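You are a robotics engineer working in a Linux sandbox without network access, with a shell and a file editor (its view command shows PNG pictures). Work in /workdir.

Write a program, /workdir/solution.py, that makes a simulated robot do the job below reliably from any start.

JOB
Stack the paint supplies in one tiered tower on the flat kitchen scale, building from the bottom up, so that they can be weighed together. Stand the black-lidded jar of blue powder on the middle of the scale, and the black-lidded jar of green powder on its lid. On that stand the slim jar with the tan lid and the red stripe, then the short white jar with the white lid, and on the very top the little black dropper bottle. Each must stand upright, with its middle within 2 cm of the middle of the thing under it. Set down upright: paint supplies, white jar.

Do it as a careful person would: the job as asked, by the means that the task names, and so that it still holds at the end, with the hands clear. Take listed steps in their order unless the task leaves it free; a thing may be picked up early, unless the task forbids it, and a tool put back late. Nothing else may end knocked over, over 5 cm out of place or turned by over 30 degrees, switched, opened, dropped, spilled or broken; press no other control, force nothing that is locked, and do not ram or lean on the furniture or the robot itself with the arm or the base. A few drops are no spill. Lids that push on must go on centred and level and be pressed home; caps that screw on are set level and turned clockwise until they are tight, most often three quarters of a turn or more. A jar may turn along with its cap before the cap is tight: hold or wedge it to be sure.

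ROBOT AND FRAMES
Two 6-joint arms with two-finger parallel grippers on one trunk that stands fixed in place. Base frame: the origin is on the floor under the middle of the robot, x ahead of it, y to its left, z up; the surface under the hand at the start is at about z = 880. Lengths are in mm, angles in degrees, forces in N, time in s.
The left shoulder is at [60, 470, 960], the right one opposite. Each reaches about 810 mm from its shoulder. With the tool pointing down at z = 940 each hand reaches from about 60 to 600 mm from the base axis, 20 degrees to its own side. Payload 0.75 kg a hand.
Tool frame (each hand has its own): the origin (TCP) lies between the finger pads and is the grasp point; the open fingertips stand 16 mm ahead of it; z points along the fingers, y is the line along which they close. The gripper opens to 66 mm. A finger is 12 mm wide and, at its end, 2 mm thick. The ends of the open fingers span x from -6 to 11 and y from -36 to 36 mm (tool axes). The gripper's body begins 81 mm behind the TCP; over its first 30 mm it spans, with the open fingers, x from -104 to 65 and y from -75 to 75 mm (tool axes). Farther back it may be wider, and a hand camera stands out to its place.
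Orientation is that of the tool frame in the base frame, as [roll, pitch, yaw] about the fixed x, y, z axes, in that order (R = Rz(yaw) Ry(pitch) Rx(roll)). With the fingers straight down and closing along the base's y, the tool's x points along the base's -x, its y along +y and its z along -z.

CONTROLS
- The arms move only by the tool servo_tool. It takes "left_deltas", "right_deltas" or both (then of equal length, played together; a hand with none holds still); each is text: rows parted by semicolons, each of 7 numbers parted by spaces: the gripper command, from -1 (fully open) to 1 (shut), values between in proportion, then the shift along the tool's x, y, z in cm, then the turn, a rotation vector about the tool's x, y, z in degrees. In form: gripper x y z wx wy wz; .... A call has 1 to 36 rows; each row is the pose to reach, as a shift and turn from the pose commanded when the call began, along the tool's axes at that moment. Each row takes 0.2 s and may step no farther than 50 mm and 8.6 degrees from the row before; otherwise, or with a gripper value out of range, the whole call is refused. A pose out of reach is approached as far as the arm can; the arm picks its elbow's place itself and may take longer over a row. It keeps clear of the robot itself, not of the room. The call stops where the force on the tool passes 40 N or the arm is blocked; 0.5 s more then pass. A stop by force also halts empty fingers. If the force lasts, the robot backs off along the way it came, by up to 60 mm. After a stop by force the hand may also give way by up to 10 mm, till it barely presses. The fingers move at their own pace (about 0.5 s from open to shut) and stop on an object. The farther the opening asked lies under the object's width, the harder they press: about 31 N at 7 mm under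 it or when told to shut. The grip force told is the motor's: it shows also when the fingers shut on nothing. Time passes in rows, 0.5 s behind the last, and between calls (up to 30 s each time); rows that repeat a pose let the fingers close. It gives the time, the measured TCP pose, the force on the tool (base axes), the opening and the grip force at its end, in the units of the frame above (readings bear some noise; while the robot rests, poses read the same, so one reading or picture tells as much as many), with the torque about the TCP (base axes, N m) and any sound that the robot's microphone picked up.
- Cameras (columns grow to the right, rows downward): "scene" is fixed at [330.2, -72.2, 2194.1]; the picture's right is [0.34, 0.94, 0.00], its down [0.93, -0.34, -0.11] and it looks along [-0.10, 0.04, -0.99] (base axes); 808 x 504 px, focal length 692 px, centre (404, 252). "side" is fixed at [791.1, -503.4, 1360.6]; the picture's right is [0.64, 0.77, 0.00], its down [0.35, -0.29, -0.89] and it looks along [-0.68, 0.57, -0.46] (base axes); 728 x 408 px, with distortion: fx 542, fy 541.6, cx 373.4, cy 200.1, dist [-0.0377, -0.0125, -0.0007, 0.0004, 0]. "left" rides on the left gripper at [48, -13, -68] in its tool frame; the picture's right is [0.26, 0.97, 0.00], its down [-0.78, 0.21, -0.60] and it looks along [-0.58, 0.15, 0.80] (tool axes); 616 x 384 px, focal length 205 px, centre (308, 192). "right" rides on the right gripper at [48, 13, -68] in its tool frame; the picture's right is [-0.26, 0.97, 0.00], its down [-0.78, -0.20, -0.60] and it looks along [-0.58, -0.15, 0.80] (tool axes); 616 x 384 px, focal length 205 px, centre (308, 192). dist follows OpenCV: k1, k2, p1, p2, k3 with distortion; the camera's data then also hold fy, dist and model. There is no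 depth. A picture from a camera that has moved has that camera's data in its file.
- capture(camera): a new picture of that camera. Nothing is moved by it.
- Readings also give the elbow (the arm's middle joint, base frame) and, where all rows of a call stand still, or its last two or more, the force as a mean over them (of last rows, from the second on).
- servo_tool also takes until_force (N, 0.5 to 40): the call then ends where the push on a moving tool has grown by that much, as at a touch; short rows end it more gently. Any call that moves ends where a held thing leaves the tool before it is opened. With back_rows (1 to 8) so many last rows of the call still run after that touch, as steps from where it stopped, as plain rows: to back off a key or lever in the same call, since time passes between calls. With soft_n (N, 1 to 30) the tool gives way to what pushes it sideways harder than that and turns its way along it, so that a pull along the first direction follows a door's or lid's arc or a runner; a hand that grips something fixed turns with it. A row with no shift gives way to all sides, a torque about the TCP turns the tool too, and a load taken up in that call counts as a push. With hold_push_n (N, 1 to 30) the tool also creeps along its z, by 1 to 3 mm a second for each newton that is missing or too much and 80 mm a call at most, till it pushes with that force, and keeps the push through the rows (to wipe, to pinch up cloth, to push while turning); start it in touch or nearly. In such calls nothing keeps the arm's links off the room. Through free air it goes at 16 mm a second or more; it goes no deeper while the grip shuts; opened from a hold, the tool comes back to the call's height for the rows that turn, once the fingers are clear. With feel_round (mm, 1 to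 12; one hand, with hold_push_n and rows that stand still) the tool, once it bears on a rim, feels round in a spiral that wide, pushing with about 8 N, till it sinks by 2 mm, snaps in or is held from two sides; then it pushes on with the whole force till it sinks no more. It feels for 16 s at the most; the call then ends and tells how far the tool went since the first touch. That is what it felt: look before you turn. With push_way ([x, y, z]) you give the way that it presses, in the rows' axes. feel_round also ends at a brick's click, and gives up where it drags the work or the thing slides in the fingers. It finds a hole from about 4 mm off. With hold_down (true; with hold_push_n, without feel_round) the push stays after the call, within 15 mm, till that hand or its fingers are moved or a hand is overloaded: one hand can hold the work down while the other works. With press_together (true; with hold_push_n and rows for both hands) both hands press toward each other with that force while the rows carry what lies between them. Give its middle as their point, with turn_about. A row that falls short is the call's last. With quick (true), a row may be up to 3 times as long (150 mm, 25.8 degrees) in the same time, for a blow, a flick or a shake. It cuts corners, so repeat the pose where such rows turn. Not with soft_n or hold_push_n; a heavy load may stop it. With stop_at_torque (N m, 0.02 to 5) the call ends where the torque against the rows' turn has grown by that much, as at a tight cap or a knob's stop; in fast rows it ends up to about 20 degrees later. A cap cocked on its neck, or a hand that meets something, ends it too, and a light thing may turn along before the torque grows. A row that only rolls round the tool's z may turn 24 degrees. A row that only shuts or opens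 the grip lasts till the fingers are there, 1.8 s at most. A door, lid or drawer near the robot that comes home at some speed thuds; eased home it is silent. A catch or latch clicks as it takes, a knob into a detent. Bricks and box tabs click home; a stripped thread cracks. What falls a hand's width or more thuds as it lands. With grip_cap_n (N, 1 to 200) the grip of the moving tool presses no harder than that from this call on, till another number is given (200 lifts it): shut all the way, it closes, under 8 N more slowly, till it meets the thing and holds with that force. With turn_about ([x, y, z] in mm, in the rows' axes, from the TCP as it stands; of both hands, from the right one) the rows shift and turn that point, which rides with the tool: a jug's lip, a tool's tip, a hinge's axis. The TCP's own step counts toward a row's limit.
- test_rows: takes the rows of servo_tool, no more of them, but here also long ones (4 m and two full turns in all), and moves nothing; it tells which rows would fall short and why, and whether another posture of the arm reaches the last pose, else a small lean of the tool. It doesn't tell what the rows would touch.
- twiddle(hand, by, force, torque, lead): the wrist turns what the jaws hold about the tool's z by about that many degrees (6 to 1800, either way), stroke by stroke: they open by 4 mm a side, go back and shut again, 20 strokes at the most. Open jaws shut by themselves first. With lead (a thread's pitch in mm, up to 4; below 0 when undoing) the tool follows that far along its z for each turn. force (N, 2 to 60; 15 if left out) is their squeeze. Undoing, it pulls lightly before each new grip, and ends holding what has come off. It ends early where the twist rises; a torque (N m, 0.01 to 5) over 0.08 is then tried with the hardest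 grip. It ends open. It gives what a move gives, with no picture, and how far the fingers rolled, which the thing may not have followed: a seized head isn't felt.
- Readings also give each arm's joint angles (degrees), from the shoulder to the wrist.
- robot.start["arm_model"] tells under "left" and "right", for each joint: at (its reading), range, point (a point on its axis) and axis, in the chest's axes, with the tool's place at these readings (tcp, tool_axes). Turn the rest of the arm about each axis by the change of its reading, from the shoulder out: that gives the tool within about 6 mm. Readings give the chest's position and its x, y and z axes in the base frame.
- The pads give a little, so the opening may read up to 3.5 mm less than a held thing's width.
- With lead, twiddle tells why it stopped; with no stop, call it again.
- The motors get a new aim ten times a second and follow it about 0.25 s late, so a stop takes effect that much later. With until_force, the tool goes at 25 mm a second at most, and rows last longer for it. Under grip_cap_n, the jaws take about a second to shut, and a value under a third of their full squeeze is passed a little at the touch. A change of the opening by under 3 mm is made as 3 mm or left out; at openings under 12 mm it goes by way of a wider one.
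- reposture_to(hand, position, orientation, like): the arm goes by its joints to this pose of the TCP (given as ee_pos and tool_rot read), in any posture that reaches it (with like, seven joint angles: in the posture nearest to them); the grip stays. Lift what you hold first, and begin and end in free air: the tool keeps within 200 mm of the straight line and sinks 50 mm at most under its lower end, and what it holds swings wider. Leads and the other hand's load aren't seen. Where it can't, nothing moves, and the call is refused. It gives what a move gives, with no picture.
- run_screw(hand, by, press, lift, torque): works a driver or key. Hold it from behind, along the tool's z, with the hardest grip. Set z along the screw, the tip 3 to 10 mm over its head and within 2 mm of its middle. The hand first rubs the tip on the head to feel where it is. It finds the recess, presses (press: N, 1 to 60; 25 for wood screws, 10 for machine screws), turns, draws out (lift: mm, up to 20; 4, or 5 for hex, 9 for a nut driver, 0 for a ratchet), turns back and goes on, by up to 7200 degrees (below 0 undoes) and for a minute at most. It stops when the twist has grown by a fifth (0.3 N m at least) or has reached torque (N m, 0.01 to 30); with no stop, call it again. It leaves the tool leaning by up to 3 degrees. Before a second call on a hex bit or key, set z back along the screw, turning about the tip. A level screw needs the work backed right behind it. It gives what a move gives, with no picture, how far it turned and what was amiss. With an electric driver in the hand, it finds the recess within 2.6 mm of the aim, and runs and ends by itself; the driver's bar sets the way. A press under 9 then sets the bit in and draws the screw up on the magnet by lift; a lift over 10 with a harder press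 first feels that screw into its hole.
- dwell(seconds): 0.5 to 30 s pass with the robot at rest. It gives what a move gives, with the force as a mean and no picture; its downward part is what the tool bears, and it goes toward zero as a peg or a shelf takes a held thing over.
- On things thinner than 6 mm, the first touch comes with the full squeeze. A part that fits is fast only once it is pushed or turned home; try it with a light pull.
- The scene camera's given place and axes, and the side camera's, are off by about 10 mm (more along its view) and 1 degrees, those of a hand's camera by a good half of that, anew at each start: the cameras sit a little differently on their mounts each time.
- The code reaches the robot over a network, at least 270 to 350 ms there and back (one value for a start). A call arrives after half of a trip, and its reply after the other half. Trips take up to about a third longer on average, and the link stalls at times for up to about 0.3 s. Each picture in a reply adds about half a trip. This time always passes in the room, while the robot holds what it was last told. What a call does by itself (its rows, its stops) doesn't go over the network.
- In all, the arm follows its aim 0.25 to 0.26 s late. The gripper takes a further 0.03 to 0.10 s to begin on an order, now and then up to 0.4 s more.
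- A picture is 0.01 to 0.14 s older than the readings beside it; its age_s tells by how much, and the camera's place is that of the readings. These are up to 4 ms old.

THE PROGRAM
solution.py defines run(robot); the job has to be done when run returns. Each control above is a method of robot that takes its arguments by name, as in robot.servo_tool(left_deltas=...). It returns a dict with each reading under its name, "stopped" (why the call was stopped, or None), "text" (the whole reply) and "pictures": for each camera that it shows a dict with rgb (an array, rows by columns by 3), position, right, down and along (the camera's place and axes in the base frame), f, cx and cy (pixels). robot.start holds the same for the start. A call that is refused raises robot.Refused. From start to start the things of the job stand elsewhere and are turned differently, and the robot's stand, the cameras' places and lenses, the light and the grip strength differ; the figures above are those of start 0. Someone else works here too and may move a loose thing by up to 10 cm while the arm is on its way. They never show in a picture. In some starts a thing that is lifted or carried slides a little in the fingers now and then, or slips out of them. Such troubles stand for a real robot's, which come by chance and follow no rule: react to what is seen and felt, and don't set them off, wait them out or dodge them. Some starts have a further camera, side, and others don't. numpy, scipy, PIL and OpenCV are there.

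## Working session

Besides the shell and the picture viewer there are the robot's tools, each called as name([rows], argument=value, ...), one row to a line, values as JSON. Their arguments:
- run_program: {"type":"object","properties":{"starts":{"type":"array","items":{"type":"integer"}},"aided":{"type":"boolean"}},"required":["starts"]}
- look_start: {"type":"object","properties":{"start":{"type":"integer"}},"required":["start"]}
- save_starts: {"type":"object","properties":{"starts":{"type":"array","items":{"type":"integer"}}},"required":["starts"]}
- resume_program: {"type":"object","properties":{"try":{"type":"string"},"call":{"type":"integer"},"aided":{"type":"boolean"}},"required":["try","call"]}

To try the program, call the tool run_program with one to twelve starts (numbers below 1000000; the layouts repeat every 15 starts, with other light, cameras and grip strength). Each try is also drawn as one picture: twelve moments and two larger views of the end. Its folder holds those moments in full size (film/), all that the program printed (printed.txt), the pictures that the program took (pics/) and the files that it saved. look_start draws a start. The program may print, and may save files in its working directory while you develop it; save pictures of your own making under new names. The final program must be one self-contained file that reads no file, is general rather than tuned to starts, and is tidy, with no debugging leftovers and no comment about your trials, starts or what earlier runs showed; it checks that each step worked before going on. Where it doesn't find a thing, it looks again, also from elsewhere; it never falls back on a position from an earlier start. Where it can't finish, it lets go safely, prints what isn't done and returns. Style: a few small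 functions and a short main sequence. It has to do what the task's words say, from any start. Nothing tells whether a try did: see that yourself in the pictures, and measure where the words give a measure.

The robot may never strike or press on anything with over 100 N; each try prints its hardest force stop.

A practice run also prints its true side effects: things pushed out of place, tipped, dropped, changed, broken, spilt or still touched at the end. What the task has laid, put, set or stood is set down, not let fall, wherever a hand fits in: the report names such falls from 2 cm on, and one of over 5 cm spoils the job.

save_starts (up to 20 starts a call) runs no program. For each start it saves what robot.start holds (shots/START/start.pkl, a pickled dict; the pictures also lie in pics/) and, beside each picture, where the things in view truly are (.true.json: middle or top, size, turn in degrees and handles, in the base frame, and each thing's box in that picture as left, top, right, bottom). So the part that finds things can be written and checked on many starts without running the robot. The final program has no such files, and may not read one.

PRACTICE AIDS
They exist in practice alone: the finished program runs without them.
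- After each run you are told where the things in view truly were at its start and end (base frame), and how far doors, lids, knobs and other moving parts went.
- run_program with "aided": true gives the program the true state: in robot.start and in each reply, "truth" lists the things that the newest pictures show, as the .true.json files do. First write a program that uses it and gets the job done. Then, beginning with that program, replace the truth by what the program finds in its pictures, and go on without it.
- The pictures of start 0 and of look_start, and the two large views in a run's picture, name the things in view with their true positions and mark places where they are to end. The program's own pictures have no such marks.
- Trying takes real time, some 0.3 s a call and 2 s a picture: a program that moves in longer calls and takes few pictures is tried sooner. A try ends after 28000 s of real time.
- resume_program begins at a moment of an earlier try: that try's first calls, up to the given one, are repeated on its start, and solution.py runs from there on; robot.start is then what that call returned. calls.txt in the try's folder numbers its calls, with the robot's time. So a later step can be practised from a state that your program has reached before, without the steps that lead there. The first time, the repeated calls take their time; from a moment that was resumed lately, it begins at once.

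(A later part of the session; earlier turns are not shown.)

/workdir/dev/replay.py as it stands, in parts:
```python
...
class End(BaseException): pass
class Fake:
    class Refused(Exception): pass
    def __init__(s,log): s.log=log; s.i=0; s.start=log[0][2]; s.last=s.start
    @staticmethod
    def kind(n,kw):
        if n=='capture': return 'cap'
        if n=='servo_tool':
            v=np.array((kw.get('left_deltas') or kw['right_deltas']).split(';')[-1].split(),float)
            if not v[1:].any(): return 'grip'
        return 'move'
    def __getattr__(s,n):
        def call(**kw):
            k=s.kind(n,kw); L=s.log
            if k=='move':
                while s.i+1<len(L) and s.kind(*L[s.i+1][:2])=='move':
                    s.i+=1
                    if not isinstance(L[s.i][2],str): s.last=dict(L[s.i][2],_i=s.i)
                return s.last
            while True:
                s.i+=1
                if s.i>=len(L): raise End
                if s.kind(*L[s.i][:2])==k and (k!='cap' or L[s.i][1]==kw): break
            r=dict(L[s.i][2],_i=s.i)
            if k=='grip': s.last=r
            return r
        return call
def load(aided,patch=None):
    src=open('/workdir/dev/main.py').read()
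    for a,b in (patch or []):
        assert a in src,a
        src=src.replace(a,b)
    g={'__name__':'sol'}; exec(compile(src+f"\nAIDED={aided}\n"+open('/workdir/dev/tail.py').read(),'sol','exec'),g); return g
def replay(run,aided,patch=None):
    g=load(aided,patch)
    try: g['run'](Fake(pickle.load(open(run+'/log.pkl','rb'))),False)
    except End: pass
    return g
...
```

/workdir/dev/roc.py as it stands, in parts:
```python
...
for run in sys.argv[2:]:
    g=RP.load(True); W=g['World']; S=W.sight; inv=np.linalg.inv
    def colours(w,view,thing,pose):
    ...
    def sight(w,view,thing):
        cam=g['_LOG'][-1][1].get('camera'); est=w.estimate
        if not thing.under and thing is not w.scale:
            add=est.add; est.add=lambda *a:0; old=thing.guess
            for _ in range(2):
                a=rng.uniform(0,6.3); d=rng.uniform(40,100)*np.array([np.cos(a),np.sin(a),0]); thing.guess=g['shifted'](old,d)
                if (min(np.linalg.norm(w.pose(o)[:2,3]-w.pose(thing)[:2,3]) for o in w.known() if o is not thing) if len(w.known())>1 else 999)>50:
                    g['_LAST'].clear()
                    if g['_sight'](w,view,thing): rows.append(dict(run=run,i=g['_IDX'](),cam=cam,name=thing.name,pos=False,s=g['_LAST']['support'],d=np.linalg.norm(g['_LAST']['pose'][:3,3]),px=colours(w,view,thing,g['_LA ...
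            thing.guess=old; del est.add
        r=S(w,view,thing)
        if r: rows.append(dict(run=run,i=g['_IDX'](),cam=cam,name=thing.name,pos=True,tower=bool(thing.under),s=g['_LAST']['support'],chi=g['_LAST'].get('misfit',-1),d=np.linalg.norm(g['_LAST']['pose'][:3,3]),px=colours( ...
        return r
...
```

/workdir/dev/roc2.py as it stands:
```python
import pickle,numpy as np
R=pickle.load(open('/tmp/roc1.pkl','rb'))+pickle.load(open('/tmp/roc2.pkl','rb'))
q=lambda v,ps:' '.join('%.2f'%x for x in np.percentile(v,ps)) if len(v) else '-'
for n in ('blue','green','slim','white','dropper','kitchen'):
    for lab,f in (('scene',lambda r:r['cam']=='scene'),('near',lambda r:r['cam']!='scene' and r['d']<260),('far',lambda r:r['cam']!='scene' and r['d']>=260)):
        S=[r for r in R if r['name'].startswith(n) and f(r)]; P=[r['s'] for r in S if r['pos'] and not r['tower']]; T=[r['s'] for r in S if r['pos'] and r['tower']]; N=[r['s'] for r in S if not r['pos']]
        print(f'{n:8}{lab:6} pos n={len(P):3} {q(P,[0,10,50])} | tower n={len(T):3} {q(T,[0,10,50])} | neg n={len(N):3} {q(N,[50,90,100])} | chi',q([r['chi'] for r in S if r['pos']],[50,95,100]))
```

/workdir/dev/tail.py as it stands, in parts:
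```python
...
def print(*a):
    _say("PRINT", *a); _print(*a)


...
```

```bash
cd /workdir && export OMP_NUM_THREADS=1 OPENBLAS_NUM_THREADS=1 && python - <<'E'
s=open('dev/roc.py').read()
s=s.replace("g=RP.load(True);","g=RP.load(True,[('> tolerance + 4','> tolerance + 4000')]);")
s=s.replace("if g['_sight'](w,view,thing): rows","if g['_sight'](w,view,thing) and np.linalg.norm((view.place(est.values[view.slot])@g['_LAST']['pose'])[:2,3]-(old[:2,3]+est.values[thing.slot][3:5]))>25: rows")
open('dev/roc.py','w').write(s)
E
(time (python dev/roc.py /tmp/roc1.pkl runs/012_start1 runs/012_start14 runs/012_start2 & python dev/roc.py /tmp/roc2.pkl runs/012_start3 runs/012_start7 runs/012_start9; wait)) 2>&1 | sort | uniq -c | tail -20; python dev/roc2.py; grep -h PLAN /tmp/trace_012_start1.txt runs/012_start1/trace.txt | cut -c1-120
```

```text
      1 
      1 real	0m45.478s
      1 sys	0m0.623s
      1 the blue powder jar is not in the hand
      1 user	1m26.678s
blue    scene  pos n= 10 0.06 0.11 0.66 | tower n= 15 0.29 0.31 0.59 | neg n=  8 0.11 0.78 0.78 | chi 1.15 10.23 39.56
blue    near   pos n= 32 0.15 0.46 0.63 | tower n=  4 0.17 0.30 0.66 | neg n= 39 0.18 0.33 0.46 | chi 3.73 25.66 30.90
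blue    far    pos n= 20 0.14 0.21 0.59 | tower n= 79 0.13 0.26 0.63 | neg n= 19 0.21 0.32 0.64 | chi 0.73 4.40 30.48
green   scene  pos n= 21 0.01 0.02 0.66 | tower n= 12 0.56 0.58 0.61 | neg n= 35 0.09 0.26 0.30 | chi 0.45 1.77 3.71
green   near   pos n= 33 0.02 0.11 0.50 | tower n=  5 0.53 0.59 0.68 | neg n= 45 0.11 0.22 0.27 | chi 1.79 10.13 18.42
green   far    pos n= 62 0.04 0.18 0.52 | tower n= 41 0.33 0.48 0.55 | neg n= 93 0.20 0.37 0.65 | chi 1.03 4.71 132.02
slim    scene  pos n= 24 0.00 0.03 0.48 | tower n=  7 0.40 0.40 0.51 | neg n= 41 0.06 0.13 0.27 | chi 0.28 11.13 15.48
slim    near   pos n= 22 0.09 0.14 0.53 | tower n=  9 0.50 0.51 0.58 | neg n= 31 0.16 0.25 0.29 | chi 1.37 23.92 42.40
slim    far    pos n= 42 0.02 0.05 0.43 | tower n= 18 0.44 0.45 0.50 | neg n= 79 0.13 0.24 0.39 | chi 0.85 5.97 13.19
white   scene  pos n= 27 0.03 0.06 0.63 | tower n=  6 0.41 0.43 0.52 | neg n= 42 0.06 0.10 0.30 | chi 0.20 1.83 47.54
white   near   pos n= 23 0.51 0.57 0.63 | tower n=  6 0.55 0.57 0.66 | neg n= 34 0.11 0.22 0.27 | chi 1.64 5.43 6.14
white   far    pos n= 61 0.04 0.09 0.39 | tower n= 12 0.31 0.34 0.37 | neg n=136 0.10 0.22 0.40 | chi 0.25 7.59 50.13
dropper scene  pos n= 30 0.07 0.39 0.51 | tower n=  3 0.69 0.73 0.89 | neg n= 49 0.09 0.20 0.27 | chi 0.22 9.55 16.90
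dropper near   pos n= 18 0.59 0.60 0.77 | tower n=  0 - | neg n= 37 0.15 0.23 0.35 | chi 1.24 10.18 20.78
dropper far    pos n= 70 0.04 0.17 0.73 | tower n=  6 0.71 0.72 0.79 | neg n=130 0.11 0.27 0.38 | chi 0.96 6.86 70.93
kitchen scene  pos n= 33 0.39 0.39 0.56 | tower n=  0 - | neg n=  0 - | chi 4.21 59.84 94.99
kitchen near   pos n=  9 0.52 0.53 0.58 | tower n=  0 - | neg n=  0 - | chi 1.38 10.00 11.50
kitchen far    pos n=122 0.01 0.16 0.57 | tower n=  0 - | neg n=  0 - | chi 1.91 8.26 109.59
[5] PLAN blue powder jar left cost 4.3 height 44 tilt 50 q [ 41.  -35.3 158.   -0.1  17.4   0.2] spot [405.6  14.  898. 
[41] PLAN green powder jar right cost 9.2 height 79 tilt 55 q [ 53.8  -3.7 121.7 -16.9  28.6  26.1] spot [416.3   4.2 98
[76] PLAN slim jar right cost 5.4 height 46 tilt 45 q [ 57.1 -12.8 143.9   2.6   4.2  -2.4] spot [ 414.2    3.5 1075.4] 
[113] PLAN white jar left cost 10.9 height 26 tilt 40 q [ 32.   11.1 123.3   4.3  -4.6  -4. ] spot [ 410.8    2.7 1161.8
[150] PLAN dropper bottle left cost 8.2 height 26 tilt 30 q [ 22.3  -1.8 150.8   0.  -29.1  -0. ] spot [ 408.3    5.5 11
[5] PLAN blue powder jar left cost 4.3 height 44 tilt 50 q [ 40.4 -35.1 157.9  -0.1  17.3   0.2] spot [406.5  15.1 897.9
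[41] PLAN green powder jar right cost 9.8 height 79 tilt 55 q [ 54.8  -3.3 121.  -15.6  29.   24.7] spot [408.1  15.8 98
[76] PLAN slim jar right cost 5.4 height 46 tilt 45 q [ 58.2 -13.8 144.8   3.9   4.   -4.3] spot [ 405.9   10.3 1075.4] 
[113] PLAN white jar left cost 10.0 height 26 tilt 40 q [ 31.7   8.7 126.2  -3.   -4.8   2.8] spot [ 401.6    9.2 1161.9
[150] PLAN dropper bottle left cost 8.3 height 26 tilt 35 q [ 22.   -6.2 150.4  -0.5 -19.    0.2] spot [ 401.    12.  11
```

```bash
cd /workdir && for k in 1 14 2 3 7 9; do echo == $k; grep -h PLAN /tmp/trace_012_start$k.txt | cut -c1-60 | paste -d'|' - <(grep -h PLAN runs/012_start$k/trace.txt | cut -c1-60); done; sed -n 1,60p /tmp/trace_012_start1.txt | grep -v -e glide -e swing | cut -c1-150
```

```text
== 1
[5] PLAN blue powder jar left cost 4.3 height 44 tilt 50 q [|[5] PLAN blue powder jar left cost 4.3 height 44 tilt 50 q [
[41] PLAN green powder jar right cost 9.2 height 79 tilt 55 |[41] PLAN green powder jar right cost 9.8 height 79 tilt 55 
[76] PLAN slim jar right cost 5.4 height 46 tilt 45 q [ 57.1|[76] PLAN slim jar right cost 5.4 height 46 tilt 45 q [ 58.2
[113] PLAN white jar left cost 10.9 height 26 tilt 40 q [ 32|[113] PLAN white jar left cost 10.0 height 26 tilt 40 q [ 31
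[150] PLAN dropper bottle left cost 8.2 height 26 tilt 30 q |[150] PLAN dropper bottle left cost 8.3 height 26 tilt 35 q 
== 14
[5] PLAN blue powder jar left cost 6.1 height 44 tilt 50 q [|[5] PLAN blue powder jar left cost 6.1 height 44 tilt 50 q [
[39] PLAN blue powder jar right cost 8.6 height 44 tilt 55 q|[39] PLAN green powder jar right cost 6.6 height 44 tilt 50 
[71] PLAN blue powder jar left cost 9.0 height 44 tilt 50 q |[71] PLAN slim jar right cost 5.4 height 46 tilt 50 q [ 54.9
[136] PLAN blue powder jar right cost 9.2 height 44 tilt 60 |[102] PLAN white jar left cost 18.0 height 31 tilt 30 q [ 41
[206] PLAN blue powder jar right cost 8.7 height 44 tilt 55 |[136] PLAN dropper bottle left cost 18.4 height 31 tilt 45 q
|[170] PLAN dropper bottle right cost 9.7 height 26 tilt 40 q
== 2
[5] PLAN blue powder jar left cost 6.3 height 44 tilt 45 q [|[5] PLAN blue powder jar left cost 6.4 height 44 tilt 45 q [
[38] PLAN green powder jar right cost 9.0 height 44 tilt 55 |[38] PLAN green powder jar right cost 9.2 height 79 tilt 50 
[72] PLAN slim jar right cost 6.4 height 46 tilt 40 q [ 38.5|[72] PLAN slim jar right cost 6.4 height 46 tilt 40 q [ 38.4
[111] PLAN white jar left cost 9.8 height 26 tilt 45 q [ 31.|[111] PLAN white jar left cost 9.8 height 26 tilt 45 q [ 31.
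[145] PLAN dropper bottle left cost 7.9 height 26 tilt 35 q |[145] PLAN dropper bottle left cost 7.9 height 26 tilt 35 q 
== 3
[5] PLAN blue powder jar left cost 4.8 height 44 tilt 45 q [|[5] PLAN blue powder jar left cost 4.8 height 44 tilt 50 q [
[39] PLAN green powder jar right cost 8.9 height 79 tilt 50 |[39] PLAN green powder jar right cost 8.9 height 79 tilt 50 
[73] PLAN slim jar right cost 6.2 height 46 tilt 40 q [ 60.9|[73] PLAN slim jar right cost 6.2 height 46 tilt 40 q [ 60.7
[105] PLAN white jar left cost 9.7 height 26 tilt 45 q [ 31.|[105] PLAN white jar left cost 9.7 height 26 tilt 45 q [ 31.
[138] PLAN dropper bottle left cost 7.7 height 26 tilt 35 q |[138] PLAN dropper bottle left cost 7.7 height 26 tilt 35 q 
== 7
[5] PLAN blue powder jar left cost 6.2 height 44 tilt 45 q [|[5] PLAN blue powder jar left cost 6.2 height 44 tilt 45 q [
[37] PLAN green powder jar right cost 8.5 height 79 tilt 55 |[37] PLAN green powder jar right cost 9.5 height 79 tilt 55 
[73] PLAN green powder jar right cost 8.3 height 44 tilt 50 |[73] PLAN slim jar right cost 5.3 height 46 tilt 45 q [ 29.2
[107] PLAN green powder jar left cost 9.2 height 44 tilt 40 |[107] PLAN white jar left cost 20.4 height 26 tilt 35 q [ 30
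[140] PLAN green powder jar right cost 8.1 height 44 tilt 50|[140] PLAN dropper bottle left cost 17.4 height 43 tilt 25 q
== 9
[5] PLAN blue powder jar left cost 4.8 height 44 tilt 50 q [|[5] PLAN blue powder jar left cost 4.9 height 44 tilt 50 q [
[36] PLAN green powder jar right cost 7.5 height 44 tilt 55 |[36] PLAN green powder jar right cost 7.4 height 44 tilt 55 
[69] PLAN green powder jar right cost 7.1 height 44 tilt 50 |[69] PLAN slim jar right cost 4.9 height 46 tilt 50 q [ 34.7
[103] PLAN green powder jar left cost 8.0 height 44 tilt 50 |[103] PLAN white jar left cost 15.7 height 26 tilt 35 q [ 40
[144] PLAN green powder jar right cost 7.2 height 44 tilt 50|[144] PLAN dropper bottle left cost 16.0 height 43 tilt 25 q
[3]   sight scene blue po True s=0.83 chi=1.3 d=1186 miss [ 16.5   6.2 -16.7] err [ 2.8 -3.4  0. ] tilt 0
[3]   sight scene green p True s=0.73 chi=0.8 d=1026 miss [ 0.2 -1.7  8.1] err [-0.8  1.1 -0. ] tilt 0
[3]   sight scene slim ja True s=0.58 chi=2.1 d=1018 miss [-0.4 -1.5  7.2] err [-0.4  1.6 -0. ] tilt 0
[3]   sight scene white j True s=0.72 chi=0.0 d=1185 miss [ 1.1  4.1 -0.2] err [-0.1 -3.4 -0. ] tilt 0
[3]   sight scene dropper True s=0.50 chi=0.1 d=1234 miss [2.  2.5 4.6] err [ 0.5 -3.1 -0. ] tilt 0
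[3]   sight scene kitchen True s=0.55 chi=4.9 d=1100 miss [ 1.4  1.4 13. ] err [ 0.4  0.  -0. ] tilt 0
[4]   sight left blue po True s=0.78 chi=0.0 d=301 miss [-16.4  -2.5  -7. ] err [-1.1 -1.4  0. ] tilt 0
[4]   sight left white j True s=0.37 chi=1.3 d=455 miss [-2.  10.1  2.1] err [-2.2  2.2  0.1] tilt 0
[4]   sight left dropper True s=0.62 chi=28.8 d=386 miss [-1.7 -9.4  2.5] err [-4.   3.  -0.1] tilt 0
[4]   sight left kitchen True s=0.53 chi=2.6 d=539 miss [ 3.1 -9.6  6.5] err [-1.6 -0.3 -0.1] tilt 0
[5]   sight right green p True s=0.75 chi=2.7 d=410 miss [11.8  5.   3.5] err [-2.6 -1.1  0. ] tilt 0
[5]   sight right slim ja True s=0.60 chi=5.9 d=357 miss [-4.3  1.2 -9.2] err [-0.2 -1.7  0. ] tilt 0
[5]   sight right kitchen True s=0.38 chi=0.5 d=557 miss [1.9 2.  1.3] err [-0.4 -1.  -0. ] tilt 0
[5] PLAN blue powder jar left cost 4.3 height 44 tilt 50 q [ 41.  -35.3 158.   -0.1  17.4   0.2] spot [405.6  14.  898. ] 
[7]   sight left blue po True s=0.80 chi=1.3 d=236 miss [ 1.2 -0.   0.1] err [-1.8  0.4 -0. ] tilt 0
[7]   sight left slim ja True s=0.31 chi=-1.0 d=591 miss [  6.2 -16.8   5.5] err [-0.4 -1.4  0. ] tilt 0
[7]   sight left white j True s=0.35 chi=1.6 d=401 miss [-0.1  9.5  3.1] err [-1.6  0.8  0.2] tilt 0
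[7]   sight left dropper True s=0.61 chi=29.3 d=327 miss [ 1.9 -8.8  2.1] err [-5.3  1.4 -0.1] tilt 0
[7]   sight left kitchen True s=0.63 chi=1.0 d=484 miss [ 2.2 -4.8 -0.4] err [-0.9  0.9 -0.1] tilt 0
[9]   sight left blue po True s=0.82 chi=3.5 d=184 miss [ 1.7 -0.3  1.9] err [-1.8  1.2  0. ] tilt 0
[9]   sight left white j True s=0.51 chi=4.9 d=360 miss [ 1.9 -2.9 -1. ] err [-0.2  2.3  0. ] tilt 0
[9]   sight left dropper True s=0.64 chi=2.7 d=285 miss [ 3.1 -1.6  4.4] err [-1.3  2.4 -0.1] tilt 0
[9]   sight left kitchen True s=0.47 chi=0.4 d=447 miss [ 1.1  0.7 -0.1] err [ 0.4  2.4 -0. ] tilt 0
[11]   sight left blue po True s=0.67 chi=9.2 d=146 miss [0.3 0.2 1.8] err [-0.3  1.8  0.1] tilt 0
[14]   sight left blue po True s=0.59 chi=0.9 d=123 miss [0.  0.7 0.2] err [0.2 1.4 0.1] tilt 0
[20]   grip 1 53.6
[21]   hold blue po open=53.6 s=0.31 foot [267.  300.9 891.5] in [31.   1.6 54.3] lean [-2.6  1. ] err [ 10.   -4.1 -16.5] tilt 0
[23]   hold blue po open=53.6 s=0.31 foot [235.1 323.9 993.6] in [27.   1.5 57.9] lean [-4.1  2.7] err [ 15.1 -10.1 -16.4] tilt 1
[25]   hold blue po open=53.6 s=0.33 foot [452.9 136.8 988.1] in [26.9  1.4 58. ] lean [-5.   4.9] err [ 16.9 -10.2 -18.9] tilt 2
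[27]   hold blue po open=53.6 s=0.21 foot [422.   -1.5 901.8] in [26.9  1.4 58. ] lean [-4.7  6.5] err [ 15.  -13.5 -19.2] tilt 3
[30]   hold blue po open=53.6 s=0.21 foot [422.3  -1.  885.6] in [26.9  1.4 58. ] lean [-4.7  6.1] err [ 14.3 -13.  -19.4] tilt 3
[34]   hold blue po open=53.6 s=0.21 foot [421.8  -0.6 878.4] in [26.9  1.4 58. ] lean [-4.6  6. ] err [ 14.8 -12.6 -19.6] tilt 3
[36]   grip -1 66.0
[37]   sight left blue po True s=0.68 chi=26.3 d=185 miss [  4.1  -8.1 -19.6] err [10.3 -6.4 -0.1] tilt 0
[37]   sight left green p True s=0.53 chi=1.9 d=299 miss [0.9 3.8 8.4] err [ 6.7 -3.4  0. ] tilt 0
```

```bash
cd /workdir && export OMP_NUM_THREADS=1 OPENBLAS_NUM_THREADS=1 && python - <<'E'
s=open('dev/replay.py').read()
a=s.index("class Fake:"); b=s.index("def load(")
s=s[:a]+'''class Kinds:
    def __init__(s): s.sq={}
    def __call__(s,n,kw):
        if n=='capture': return 'cap'
        if n=='servo_tool':
            side='left_deltas' if 'left_deltas' in kw else 'right_deltas'
            v=float(kw[side].split()[0]); old=s.sq.get(side,-1); s.sq[side]=v
            if v!=old: return 'grip'
        return 'move'
class Fake:
    class Refused(Exception): pass
    def __init__(s,log):
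        s.log=log; s.i=0; s.start=log[0][2]; s.last=s.start; k=Kinds(); s.K=[k(*l[:2]) for l in log]; s.kind=Kinds()
    def __getattr__(s,n):
        def call(**kw):
            k=s.kind(n,kw); L=s.log
            if k=='move':
                while s.i+1<len(L) and s.K[s.i+1]=='move':
                    s.i+=1
                    if not isinstance(L[s.i][2],str): s.last=dict(L[s.i][2],_i=s.i)
                return s.last
            while True:
                s.i+=1
                if s.i>=len(L): raise End
                if s.K[s.i]==k and (k!='cap' or L[s.i][1]==kw): break
            r=dict(L[s.i][2],_i=s.i)
            if k=='grip': s.last=r
            return r
        return call
'''+s[b:]
s=s.replace("    for a,b in (patch or []):","    src=src.replace('> tolerance + 4','> tolerance + 4000')\n    for a,b in (patch or []):")
open('dev/replay.py','w').write(s)
s=open('dev/roc.py').read()
s=s.replace("g=RP.load(True,[('> tolerance + 4','> tolerance + 4000')]);","g=RP.load(True);")
open('dev/roc.py','w').write(s)
E
(time (python dev/roc.py /tmp/roc1.pkl runs/012_start1 runs/012_start14 runs/012_start2 & python dev/roc.py /tmp/roc2.pkl runs/012_start3 runs/012_start7 runs/012_start9; wait)) 2>&1 | sort | uniq -c | tail -20; python dev/roc2.py; for k in 1 14 2 3 7 9; do echo == $k $(grep -h PLAN /tmp/trace_012_start$k.txt | cut -d' ' -f1,3); done
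```

```text
      1 
      1 real	0m44.824s
      1 sys	0m0.546s
      1 user	1m23.822s
blue    scene  pos n=  6 0.64 0.66 0.76 | tower n= 15 0.28 0.29 0.62 | neg n=  2 0.78 0.78 0.78 | chi 1.25 8.49 48.05
blue    near   pos n= 30 0.40 0.46 0.65 | tower n=  8 0.48 0.54 0.65 | neg n= 35 0.18 0.30 0.48 | chi 3.60 19.72 30.90
blue    far    pos n=  7 0.63 0.66 0.76 | tower n=107 0.04 0.25 0.63 | neg n=  3 0.15 0.55 0.64 | chi 0.84 7.09 35.92
green   scene  pos n= 18 0.04 0.10 0.67 | tower n= 17 0.56 0.58 0.66 | neg n= 32 0.14 0.27 0.30 | chi 0.52 2.28 3.11
green   near   pos n= 33 0.08 0.11 0.51 | tower n=  8 0.53 0.55 0.66 | neg n= 47 0.16 0.24 0.28 | chi 1.15 10.01 24.07
green   far    pos n= 54 0.15 0.22 0.54 | tower n= 57 0.33 0.49 0.55 | neg n= 79 0.20 0.40 0.65 | chi 1.33 5.20 120.85
slim    scene  pos n= 22 0.00 0.06 0.51 | tower n=  8 0.39 0.41 0.48 | neg n= 37 0.06 0.17 0.37 | chi 0.34 11.89 18.86
slim    near   pos n= 27 0.10 0.19 0.54 | tower n= 11 0.49 0.50 0.59 | neg n= 42 0.15 0.26 0.37 | chi 1.01 9.86 35.18
slim    far    pos n= 39 0.02 0.18 0.49 | tower n= 27 0.41 0.45 0.50 | neg n= 71 0.12 0.28 0.39 | chi 0.98 5.85 17.81
white   scene  pos n= 26 0.03 0.36 0.62 | tower n=  9 0.30 0.37 0.47 | neg n= 42 0.06 0.11 0.30 | chi 0.24 2.86 45.62
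white   near   pos n= 24 0.49 0.58 0.62 | tower n=  8 0.55 0.56 0.63 | neg n= 40 0.12 0.24 0.26 | chi 2.24 8.98 16.43
white   far    pos n= 60 0.04 0.22 0.40 | tower n= 18 0.32 0.33 0.38 | neg n=127 0.09 0.23 0.36 | chi 0.35 5.04 51.54
dropper scene  pos n= 32 0.05 0.39 0.50 | tower n=  3 0.68 0.72 0.88 | neg n= 50 0.08 0.16 0.23 | chi 0.22 8.35 14.35
dropper near   pos n= 22 0.58 0.60 0.77 | tower n=  0 - | neg n= 37 0.14 0.21 0.36 | chi 1.30 20.16 33.62
dropper far    pos n= 73 0.04 0.40 0.72 | tower n=  6 0.72 0.72 0.77 | neg n=130 0.12 0.28 0.39 | chi 0.86 13.05 70.93
kitchen scene  pos n= 35 0.39 0.40 0.55 | tower n=  0 - | neg n=  0 - | chi 4.41 50.31 66.69
kitchen near   pos n=  9 0.49 0.52 0.57 | tower n=  0 - | neg n=  0 - | chi 1.05 19.41 27.99
kitchen far    pos n=134 0.01 0.21 0.57 | tower n=  0 - | neg n=  0 - | chi 2.46 7.29 35.51
== 1 [5] blue [41] green [76] slim [113] white [150] dropper
== 14 [5] blue [39] green [71] slim [102] white [136] dropper [170] dropper [206] dropper
== 2 [5] blue [38] green [72] slim [111] white [145] dropper
== 3 [5] blue [39] green [73] slim [105] white [138] dropper
== 7 [5] blue [37] green [73] green [107] green [140] green
== 9 [5] blue [36] green [69] green [103] green [144] green
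```

```bash
cd /workdir && awk '/^\[3[67]\]/,/^\[74\]/' /tmp/trace_012_start9.txt | grep -v -e glide -e swing | cut -c1-150 | head -50; echo;  awk '/^\[55\]/,/^\[70\]/' runs/012_start9/trace.txt | grep -v -e glide -e swing | cut -c1-150 | head -20
```

```text
[36]   sight right blue po True s=0.38 chi=5.2 d=493 miss [-10.2  -2.3  14.6] err [ 1.5  4.6 -0.1] tilt 0
[36]   sight right green p True s=0.45 chi=1.3 d=476 miss [ 3.4  0.8 -3.5] err [-0.6  7.9 -0. ] tilt 0
[36]   sight right slim ja False s=0.22 chi=-1.0 d=357 miss [-2.2  7.   2.9] err [0.2 8.  0.1] tilt 0
[36]   sight right kitchen False s=0.02 chi=-1.0 d=498 miss [1.  1.8 2.5] err [ 2.7  4.2 -0.1] tilt 0
[36] PLAN green powder jar right cost 7.5 height 44 tilt 55 q [ 28.5   9.4 112.7  -0.4  22.9   0.4] spot [374.3 -65.5 986.9] 
[38]   sight right white j False s=0.25 chi=-1.0 d=483 miss [12.3 41.8 11.5] err [1.1 2.4 0.1] tilt 0
[40]   sight right green p True s=0.51 chi=0.9 d=224 miss [ -6.1 -15.   13.7] err [ 0.8  7.8 -0. ] tilt 0
[40]   sight right white j False s=0.09 chi=-1.0 d=462 miss [-0.7 -0.3  1.2] err [1.6 2.5 0.1] tilt 0
[42]   sight right green p True s=0.49 chi=5.5 d=190 miss [ 0.6 -3.   2.6] err [ 0.7  7.8 -0. ] tilt 0
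[42]   sight right white j False s=0.04 chi=-1.0 d=442 miss [-2.6  8.1 11.6] err [1.5 2.5 0.1] tilt 0
[44]   sight right green p True s=0.43 chi=10.4 d=168 miss [ 0.1 -3.3  2.6] err [ 0.3  7.6 -0.1] tilt 0
[46]   grip 1 53.6
[48]   hold green p open=53.6 s=0.42 foot [ 481.6 -241.5  901.7] in [70.5  3.1 80. ] lean [-3.2 -2.2] err [ 2.6 10.5 -3.3] tilt 1
[50]   hold green p open=53.6 s=0.42 foot [ 433.6 -265.  1000.8] in [71.4  3.  79.6] lean [-2.8 -2.4] err [-6.4  4.  -9.2] tilt 0
[52]   hold green p open=53.6 s=0.47 foot [ 390.4 -211.3 1013.2] in [71.   2.8 80.2] lean [-0.8 -0.1] err [-9.6 -2.3 -8.8] tilt 4
[52]   sight right blue po True s=0.33 chi=1.5 d=319 miss [-11.3  -5.5   7.8] err [ 1.6  4.5 -0.2] tilt 0
[52]   sight right white j False s=0.22 chi=-1.0 d=481 miss [12.4 -0.2 -8.8] err [1.4 2.5 0.1] tilt 0
[52]   sight right dropper False s=0.22 chi=-1.0 d=557 miss [ 1.8 -6.  -8.6] err [ 1.6  2.  -0.1] tilt 0
[54]   hold green p open=53.6 s=0.40 foot [ 354.5  -71.2 1011.9] in [71.   2.9 80. ] lean [ 1.1 -1.6] err [-18.5   0.8   7.9] tilt 5
[58]   hold green p open=53.6 s=0.41 foot [357.3 -70.8 996.3] in [71.1  3.2 79.8] lean [ 0.9 -1.1] err [-16.7   1.2   8.3] tilt 5
[62]   hold green p open=53.6 s=0.41 foot [358.9 -69.  993.5] in [71.2  2.9 79.7] lean [ 0.5 -1.5] err [-16.1   2.    7.5] tilt 4
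[63]   grip -1 65.8
[65]   sight right blue po False s=0.16 chi=-1.0 d=295 miss [ 1.  -2.4 -1.3] err [ 1.6  4.5 -0.2] tilt 0
[65]   sight right green p True s=0.48 chi=24.1 d=214 miss [ 0.   4.2 -4. ] err [-13.4   5.6  -0.1] tilt 0
[65]   sight right dropper False s=0.05 chi=-1.0 d=515 miss [-4.4 -2.2  1.3] err [ 1.6  2.  -0.1] tilt 0
[65]   sight right kitchen False s=0.02 chi=-1.0 d=303 miss [ 0.3 -0.6 -0.7] err [ 3.3  4.2 -0.1] tilt 0
[67]   sight scene blue po True s=0.42 chi=48.1 d=935 miss [ 1.   5.4 -1.1] err [ 1.9  4.6 -0.2] tilt 0
[67]   sight scene green p False s=0.15 chi=-1.0 d=852 miss [-3.9  1.1 -0.5] err [-13.4   5.6  -0.1] tilt 0
[67]   sight scene slim ja True s=0.45 chi=0.0 d=1012 miss [-0.4 -0.   1.5] err [0.5 8.  0.1] tilt 0
[67]   sight scene white j True s=0.52 chi=0.4 d=940 miss [ 0.4 -0.6 -0.1] err [0.9 2.6 0.1] tilt 0
[67]   sight scene dropper True s=0.84 chi=0.2 d=963 miss [ 0.1 -0.1  0.6] err [ 1.2  2.  -0.1] tilt 0
[67]   sight scene kitchen True s=0.56 chi=1.7 d=955 miss [0.7 0.6 1.7] err [ 3.1  4.6 -0.1] tilt 0
[68]   sight left white j True s=0.37 chi=0.1 d=512 miss [ 0.4 -0.2  0.8] err [0.9 2.7 0.1] tilt 0
[68]   sight left dropper True s=0.75 chi=0.8 d=424 miss [ 1.  -1.8  4.3] err [ 1.3  2.1 -0.1] tilt 0
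[68]   sight left kitchen True s=0.60 chi=3.2 d=596 miss [-2.5 -1.   0.4] err [ 3.1  4.6 -0.1] tilt 0
[69]   sight right blue po True s=0.32 chi=-1.0 d=501 miss [ 2.7 -3.7 -2. ] err [ 2.   4.7 -0.2] tilt 0
[69]   sight right green p True s=0.48 chi=1.2 d=453 miss [-10.9 -18.4   0.8] err [-13.    5.5  -0.2] tilt 0
[69]   sight right slim ja False s=0.24 chi=-1.0 d=374 miss [ 7.8 -4.6  2.7] err [1.6 8.3 0.1] tilt 0
[69]   sight right kitchen False s=0.03 chi=-1.0 d=507 miss [ 1.1 -2.9 -4.5] err [ 3.8  5.2 -0.1] tilt 0
[69] PLAN green powder jar right cost 7.2 height 44 tilt 50 q [53.3  4.4 99.4 -0.7 37.5  0.6] spot [375.5 -64.6 986.9] 
[71]   sight right blue po False s=0.27 chi=-1.0 d=399 miss [3.8 0.8 0.1] err [ 2.5  5.4 -0.1] tilt 0
[71]   sight right green p True s=0.57 chi=2.0 d=349 miss [-12.7 -12.7   3.3] err [-12.6   4.5  -0.2] tilt 0
[71]   sight right kitchen False s=0.01 chi=-1.0 d=404 miss [-1.2 -0.3 -0.9] err [ 4.   5.8 -0. ] tilt 0
[73]   sight right blue po False s=0.16 chi=-1.0 d=352 miss [3.7 3.2 0.3] err [ 2.6  6.1 -0.1] tilt 0
[73]   sight right slim ja False s=0.25 chi=-1.0 d=212 miss [ 7.1 -1.4  0.6] err [2.  8.8 0.1] tilt 0
[73]   sight right dropper False s=0.07 chi=-1.0 d=625 miss [-2.2 10.1  7.3] err [ 1.5  3.5 -0.1] tilt 0
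[73]   sight right kitchen False s=0.05 chi=-1.0 d=356 miss [ 1.4 -1.4 -0.7] err [ 4.   5.8 -0. ] tilt 0

[58]   hold green p open=53.6 s=0.45 foot [373.3 -70.7 991.7] in [24.3  0.3 36.1] lean [0.3 0.4] err [-0.7  1.3  3.7] tilt 5
[62]   hold green p open=53.6 s=0.44 foot [374.3 -69.5 988.6] in [24.2  0.3 36.1] lean [-0.1 -0.1] err [-0.7  1.5  2.6] tilt 4
[63]   grip -1 65.8
[65]   sight right blue po True s=0.67 chi=10.7 d=248 miss [ 1.9 -1.  -2.1] err [-0.2 -0.  -0.1] tilt 0
[65]   sight right green p True s=0.52 chi=5.7 d=187 miss [-2.  -3.1 -3.7] err [ 0.8  3.  -0.2] tilt 0
[65]   sight right kitchen True s=0.57 chi=13.8 d=264 miss [ 3.3 -1.5  2.3] err [ 1.6  2.  -0.1] tilt 0
[67]   sight scene green p True s=0.77 chi=3.4 d=853 miss [-0.2  2.4 -2.6] err [ 1.6  2.4 -0.2] tilt 0
[67]   sight scene slim ja True s=0.46 chi=0.3 d=1017 miss [-0.2 -0.4  1.1] err [0.6 2.2 0.2] tilt 0
[67]   sight scene white j True s=0.49 chi=1.9 d=947 miss [ 1.3 -0.3  1.8] err [ 0.5 -0.3  0.1] tilt 0
[67]   sight scene dropper True s=0.87 chi=0.1 d=969 miss [-0.1 -0.1  0.5] err [ 1.  -0.9 -0.1] tilt 0
[67]   sight scene kitchen False s=0.65 chi=44.8 d=967 miss [-1.2 -0.   7.8] err [ 1.   1.6 -0.2] tilt 0
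[68]   sight left green p True s=0.47 chi=8.3 d=553 miss [ 3.6 -2.5  2.8] err [ 2.2  2.7 -0.3] tilt 0
[68]   sight left white j False s=0.37 chi=-1.0 d=512 miss [-0.3  0.   0.4] err [ 0.6 -0.4  0.2] tilt 0
[68]   sight left dropper True s=0.73 chi=0.2 d=423 miss [ 0.3 -0.9  1.7] err [ 1.1 -1.  -0.1] tilt 0
[68]   sight left kitchen True s=0.57 chi=2.6 d=596 miss [-1.9 -0.2  0.7] err [ 0.9  1.2 -0.1] tilt 0
[69]   sight right blue po True s=0.68 chi=1.0 d=477 miss [-0.1 -0.7 -1.5] err [-0.4  0.2 -0.1] tilt 0
[69]   sight right green p True s=0.52 chi=4.5 d=439 miss [-1.8 -1.8 -0.5] err [ 2.3  2.4 -0.4] tilt 0
[69]   sight right slim ja True s=0.68 chi=0.6 d=347 miss [-0.4  0.4  0.6] err [0.7 2.  0.2] tilt 0
[69]   sight right kitchen True s=0.55 chi=2.3 d=487 miss [ 1.2 -0.5  2.1] err [ 0.9  1.7 -0.1] tilt 0
[69] PLAN slim jar right cost 4.9 height 46 tilt 50 q [ 34.7 -21.3 149.    0.7  11.8  -0.9] spot [ 374.3  -72.6 1075.6] 
```

```bash
cd /workdir && grep -E '^\[(3|4|5|3[0-6])\]' /tmp/trace_012_start9.txt | grep -v -e glide -e swing | cut -c1-150; echo;  grep -E '^\[(5|3[6-9]|4[0-4])\]' runs/012_start9/trace.txt | grep -v -e glide -e swing | cut -c1-150; diff <(sed -n '/def sight/,/def look/p' dev/main.py) <(git show 2>/dev/null; sed -n '/def sight/,/def look/p' dev/main_v1.py) | head -40
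```

```text
[3]   sight scene blue po True s=0.73 chi=1.0 d=991 miss [ -2.4  -7.5 -12.2] err [-2.3 -2.5  0. ] tilt 0
[3]   sight scene green p True s=0.78 chi=0.5 d=973 miss [ 6.6 -0.  -1.7] err [-1.7  3.7  0. ] tilt 0
[3]   sight scene slim ja True s=0.45 chi=0.3 d=1014 miss [1.5 0.1 5.3] err [-0.5  1.7 -0. ] tilt 0
[3]   sight scene white j True s=0.53 chi=0.0 d=936 miss [-2.6 -5.1 -0.2] err [-3.3 -2.7  0. ] tilt 0
[3]   sight scene dropper True s=0.85 chi=0.2 d=962 miss [-2.9 -4.2  2.9] err [-2.9 -3.4 -0. ] tilt 0
[3]   sight scene kitchen True s=0.50 chi=3.7 d=952 miss [-0.   2.7 -0.5] err [ 2.5  0.2 -0. ] tilt 0
[4]   sight left blue po True s=0.68 chi=0.1 d=324 miss [ -1.6  -7.3 -12. ] err [-2.  -2.6  0. ] tilt 0
[4]   sight left white j True s=0.38 chi=0.0 d=499 miss [-3.5 -0.2  1.4] err [-3.3 -0.   0. ] tilt 0
[4]   sight left dropper True s=0.64 chi=0.6 d=411 miss [ 0.4 -1.5  3.6] err [-3. -1. -0.] tilt 0
[4]   sight left kitchen True s=0.53 chi=35.5 d=585 miss [ 6.3 -8.2  2.1] err [ 1.3  1.5 -0.1] tilt 0
[5]   sight right green p True s=0.53 chi=0.3 d=470 miss [ -6.4 -55.5 -15.5] err [-2.6  3.8  0. ] tilt 0
[5]   sight right slim ja False s=0.18 chi=-1.0 d=348 miss [-3.7 -0.4 -1.4] err [-1.8  3.1 -0. ] tilt 0
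[5]   sight right kitchen False s=0.15 chi=-1.0 d=496 miss [10.5 24.1 20.1] err [ 0.5  0.7 -0.1] tilt 0
[5] PLAN blue powder jar left cost 4.8 height 44 tilt 50 q [ 46.5 -23.5 150.7  -0.1  12.9   0.1] spot [374.5 -77.3 897.9] 
[30]   grip -1 65.5
[32]   sight left blue po True s=0.66 chi=0.5 d=184 miss [-0.5 -1.9 -4.3] err [ 1.1  3.9 -0.1] tilt 0
[32]   sight left kitchen True s=0.54 chi=1.1 d=201 miss [0.1 1.2 2.2] err [ 2.6  3.9 -0. ] tilt 0
[34]   sight scene blue po True s=0.64 chi=0.6 d=935 miss [ 0.3 -0.8  0.3] err [ 0.7  4.2 -0.1] tilt 0
[34]   sight scene green p True s=0.78 chi=0.5 d=975 miss [ 0.2  0.1 -1.3] err [-0.5  7.  -0. ] tilt 0
[34]   sight scene slim ja True s=0.44 chi=0.1 d=1012 miss [-0.2 -0.1  1.4] err [0.2 7.2 0.1] tilt 0
[34]   sight scene white j True s=0.54 chi=0.2 d=938 miss [-0.3 -0.8 -1.1] err [0.4 1.6 0.1] tilt 0
[34]   sight scene dropper True s=0.82 chi=0.2 d=962 miss [ 0.1 -0.2  0.7] err [ 0.6  0.9 -0. ] tilt 0
[34]   sight scene kitchen True s=0.55 chi=66.7 d=963 miss [ 0.4 -1.3  9.8] err [ 2.5  3.6 -0.1] tilt 0
[35]   sight left white j True s=0.30 chi=-1.0 d=513 miss [  4.4 -15.1  -0.9] err [0.6 1.7 0.1] tilt 0
[35]   sight left dropper True s=0.78 chi=1.2 d=426 miss [ 3.4 -2.   6. ] err [ 1.  1. -0.] tilt 0
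[35]   sight left kitchen True s=0.56 chi=2.4 d=597 miss [-3.6 -0.6  0.6] err [ 2.4  3.5 -0. ] tilt 0
[36]   sight right blue po True s=0.38 chi=5.2 d=493 miss [-10.2  -2.3  14.6] err [ 1.5  4.6 -0.1] tilt 0
[36]   sight right green p True s=0.45 chi=1.3 d=476 miss [ 3.4  0.8 -3.5] err [-0.6  7.9 -0. ] tilt 0
[36]   sight right slim ja False s=0.22 chi=-1.0 d=357 miss [-2.2  7.   2.9] err [0.2 8.  0.1] tilt 0
[36]   sight right kitchen False s=0.02 chi=-1.0 d=498 miss [1.  1.8 2.5] err [ 2.7  4.2 -0.1] tilt 0
[36] PLAN green powder jar right cost 7.5 height 44 tilt 55 q [ 28.5   9.4 112.7  -0.4  22.9   0.4] spot [374.3 -65.5 986.9] 

[5]   sight right green p True s=0.69 chi=0.4 d=473 miss [-7.1  2.2  4.5] err [2.2 2.6 0. ] tilt 0
[5]   sight right slim ja True s=0.66 chi=0.2 d=343 miss [ 5.   0.6 -3.6] err [-0.5  1.2 -0. ] tilt 0
[5]   sight right kitchen True s=0.53 chi=4.9 d=484 miss [ 6.4 -2.5 -0.1] err [ 1.7 -0.7 -0. ] tilt 0
[5] PLAN blue powder jar left cost 4.9 height 44 tilt 50 q [ 47.2 -23.  150.1  -1.3  13.1   1.5] spot [375.7 -78.7 898. ] 
[36]   sight right blue po True s=0.66 chi=2.2 d=472 miss [ 0.4  0.7 -4.1] err [ 1.4  1.3 -0.2] tilt 0
[36]   sight right green p True s=0.64 chi=1.1 d=467 miss [-1.7 -0.1  0.7] err [1.9 2.8 0. ] tilt 0
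[36]   sight right slim ja True s=0.68 chi=0.2 d=342 miss [-0.3 -0.5  0.5] err [1.9 3.6 0.1] tilt 0
[36]   sight right kitchen True s=0.54 chi=3.2 d=483 miss [ 2.4 -1.1  2.8] err [ 2.9  1.9 -0. ] tilt 0
[36] PLAN green powder jar right cost 7.4 height 44 tilt 55 q [ 27.4   9.1 113.1   1.   22.6  -1.1] spot [374.5 -68.8 986.8] 
[38]   sight right green p True s=0.82 chi=1.1 d=240 miss [ 1.2 -4.3 -1.6] err [ 1.   2.3 -0. ] tilt 0
[38]   sight right white j True s=0.63 chi=0.2 d=474 miss [0.1 1.9 2.9] err [1.5 0.  0.1] tilt 0
[40]   sight right green p True s=0.82 chi=5.1 d=184 miss [ 0.8 -1.3  0.6] err [ 1.   2.1 -0. ] tilt 0
[40]   sight right white j True s=0.47 chi=0.1 d=443 miss [ 0.4 -0.1 -0.4] err [ 1.3 -0.3  0.2] tilt 0
[42]   sight right green p True s=0.65 chi=8.7 d=151 miss [ 0.7 -1.4  1.5] err [ 0.8  1.8 -0. ] tilt 0
[44]   sight right green p True s=0.53 chi=6.0 d=129 miss [ 0.4 -1.7  1.4] err [ 0.6  1.8 -0.1] tilt 0
2c2
<         """Evidence for the thing being where it is expected: below zero against, zero if the view cannot tell."""
---
>         """True if the view shows the thing where it is expected, False if not, None if it cannot tell."""
6,7c6,7
<         if carry(expected, thing.shape.parts[0].points)[:, 2].min() < 25 or norm(expected[:3, 3]) > view.range:
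<             return 0
---
>         if carry(expected, thing.shape.parts[-1].points)[:, 2].min() < 25 or norm(expected[:3, 3]) > view.range:
>             return None
9,10c9,10
<         if sample(free, view.project(silhouette(view, thing.shape, expected)[0])).sum() < 40:
<             return 0
---
>         if sample(free, view.project(silhouette(view, thing.shape, expected)[0])).mean() < 0.45:
>             return None
13,15c13
<         if support > 0.33:
<             self.estimate.add(slot, slope, information, difference(pose, expected))
<         return support - 0.3
---
>         return support > 0.4 and self.estimate.add(slot, slope, information, difference(pose, expected)) < 25
```

```bash
cd /workdir && cat > /tmp/c.py <<'E'
import pickle,numpy as np
R=pickle.load(open('/tmp/roc1.pkl','rb'))+pickle.load(open('/tmp/roc2.pkl','rb'))
q=lambda v,ps:' '.join('%.2f'%x for x in np.percentile(v,ps)) if len(v) else '-'
def sh(r):
    c=np.log((r['px']+10)/(r['med']+10)); u=c[:,0]-c[:,2]; v=c[:,1]-(c[:,0]+c[:,2])/2; l=c.mean(1)
    return (u<-.4).mean(),(v>.2).mean(),((u>.35)&(v<.15)).mean(),np.median(l)
for n in ('blue','green','slim','white','dropper'):
    for lab,f in (('scene',lambda r:r['cam']=='scene'),('hand',lambda r:r['cam']!='scene')):
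        S=np.array([sh(r) for r in R if r['name'].startswith(n) and f(r) and r['pos'] and not r['tower'] and r['s']>.42 and len(r['px'])>20])
        print(f'{n:8}{lab:6} n={len(S):3}',*[f'| {k} {q(S[:,i],[0,10,50,100])}' for i,k in enumerate(('blue','green','tan','lum'))])
E
python /tmp/c.py; cat > /tmp/m.py <<'E'
import pickle,numpy as np,cv2
rows=[]
for k in (1,4,7,10):
    L=pickle.load(open(f'/workdir/runs/006_start{k}/log.pkl','rb'))
    ims=[L[i]['pictures'][c]['rgb'][...,::-1].astype(np.uint8) for i,c in ((1,'scene'),(2,'left'),(3,'right'))]
    rows.append(np.hstack([cv2.resize(im,(616,384),interpolation=cv2.INTER_AREA) for im in ims]))
cv2.imwrite('/workdir/dev/m1.png',np.vstack(rows))
E
python /tmp/m.py
```

```text
blue    scene  n=  6 | blue 0.00 0.00 0.00 0.05 | green 0.00 0.00 0.00 0.00 | tan 0.00 0.00 0.00 0.00 | lum -0.21 -0.21 -0.17 0.31
blue    hand   n= 35 | blue 0.00 0.03 0.12 0.21 | green 0.00 0.00 0.00 0.02 | tan 0.00 0.00 0.00 0.00 | lum -0.22 -0.13 0.02 0.41
green   scene  n= 12 | blue 0.00 0.00 0.00 0.00 | green 0.00 0.00 0.00 0.02 | tan 0.00 0.00 0.00 0.00 | lum 0.00 0.02 0.16 0.41
green   hand   n= 59 | blue 0.00 0.00 0.00 0.23 | green 0.00 0.00 0.06 0.23 | tan 0.00 0.00 0.00 0.01 | lum -0.58 -0.29 0.07 0.42
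slim    scene  n= 16 | blue 0.00 0.00 0.00 0.00 | green 0.00 0.00 0.00 0.00 | tan 0.00 0.00 0.01 0.11 | lum 0.26 0.44 0.65 0.73
slim    hand   n= 43 | blue 0.00 0.00 0.00 0.00 | green 0.00 0.00 0.00 0.00 | tan 0.03 0.04 0.10 0.35 | lum -0.17 -0.04 0.07 0.44
white   scene  n= 20 | blue 0.00 0.00 0.02 0.04 | green 0.00 0.00 0.00 0.02 | tan 0.00 0.00 0.00 0.00 | lum 0.29 0.30 0.38 0.88
white   hand   n= 50 | blue 0.00 0.00 0.07 0.11 | green 0.00 0.00 0.03 0.07 | tan 0.00 0.00 0.00 0.01 | lum -0.04 0.16 0.38 1.01
dropper scene  n= 24 | blue 0.00 0.00 0.00 0.00 | green 0.00 0.00 0.00 0.00 | tan 0.00 0.00 0.00 0.01 | lum -0.47 -0.46 -0.23 0.19
dropper hand   n= 87 | blue 0.00 0.00 0.00 0.01 | green 0.00 0.00 0.00 0.00 | tan 0.00 0.00 0.00 0.01 | lum -1.01 -0.75 -0.39 0.15
```

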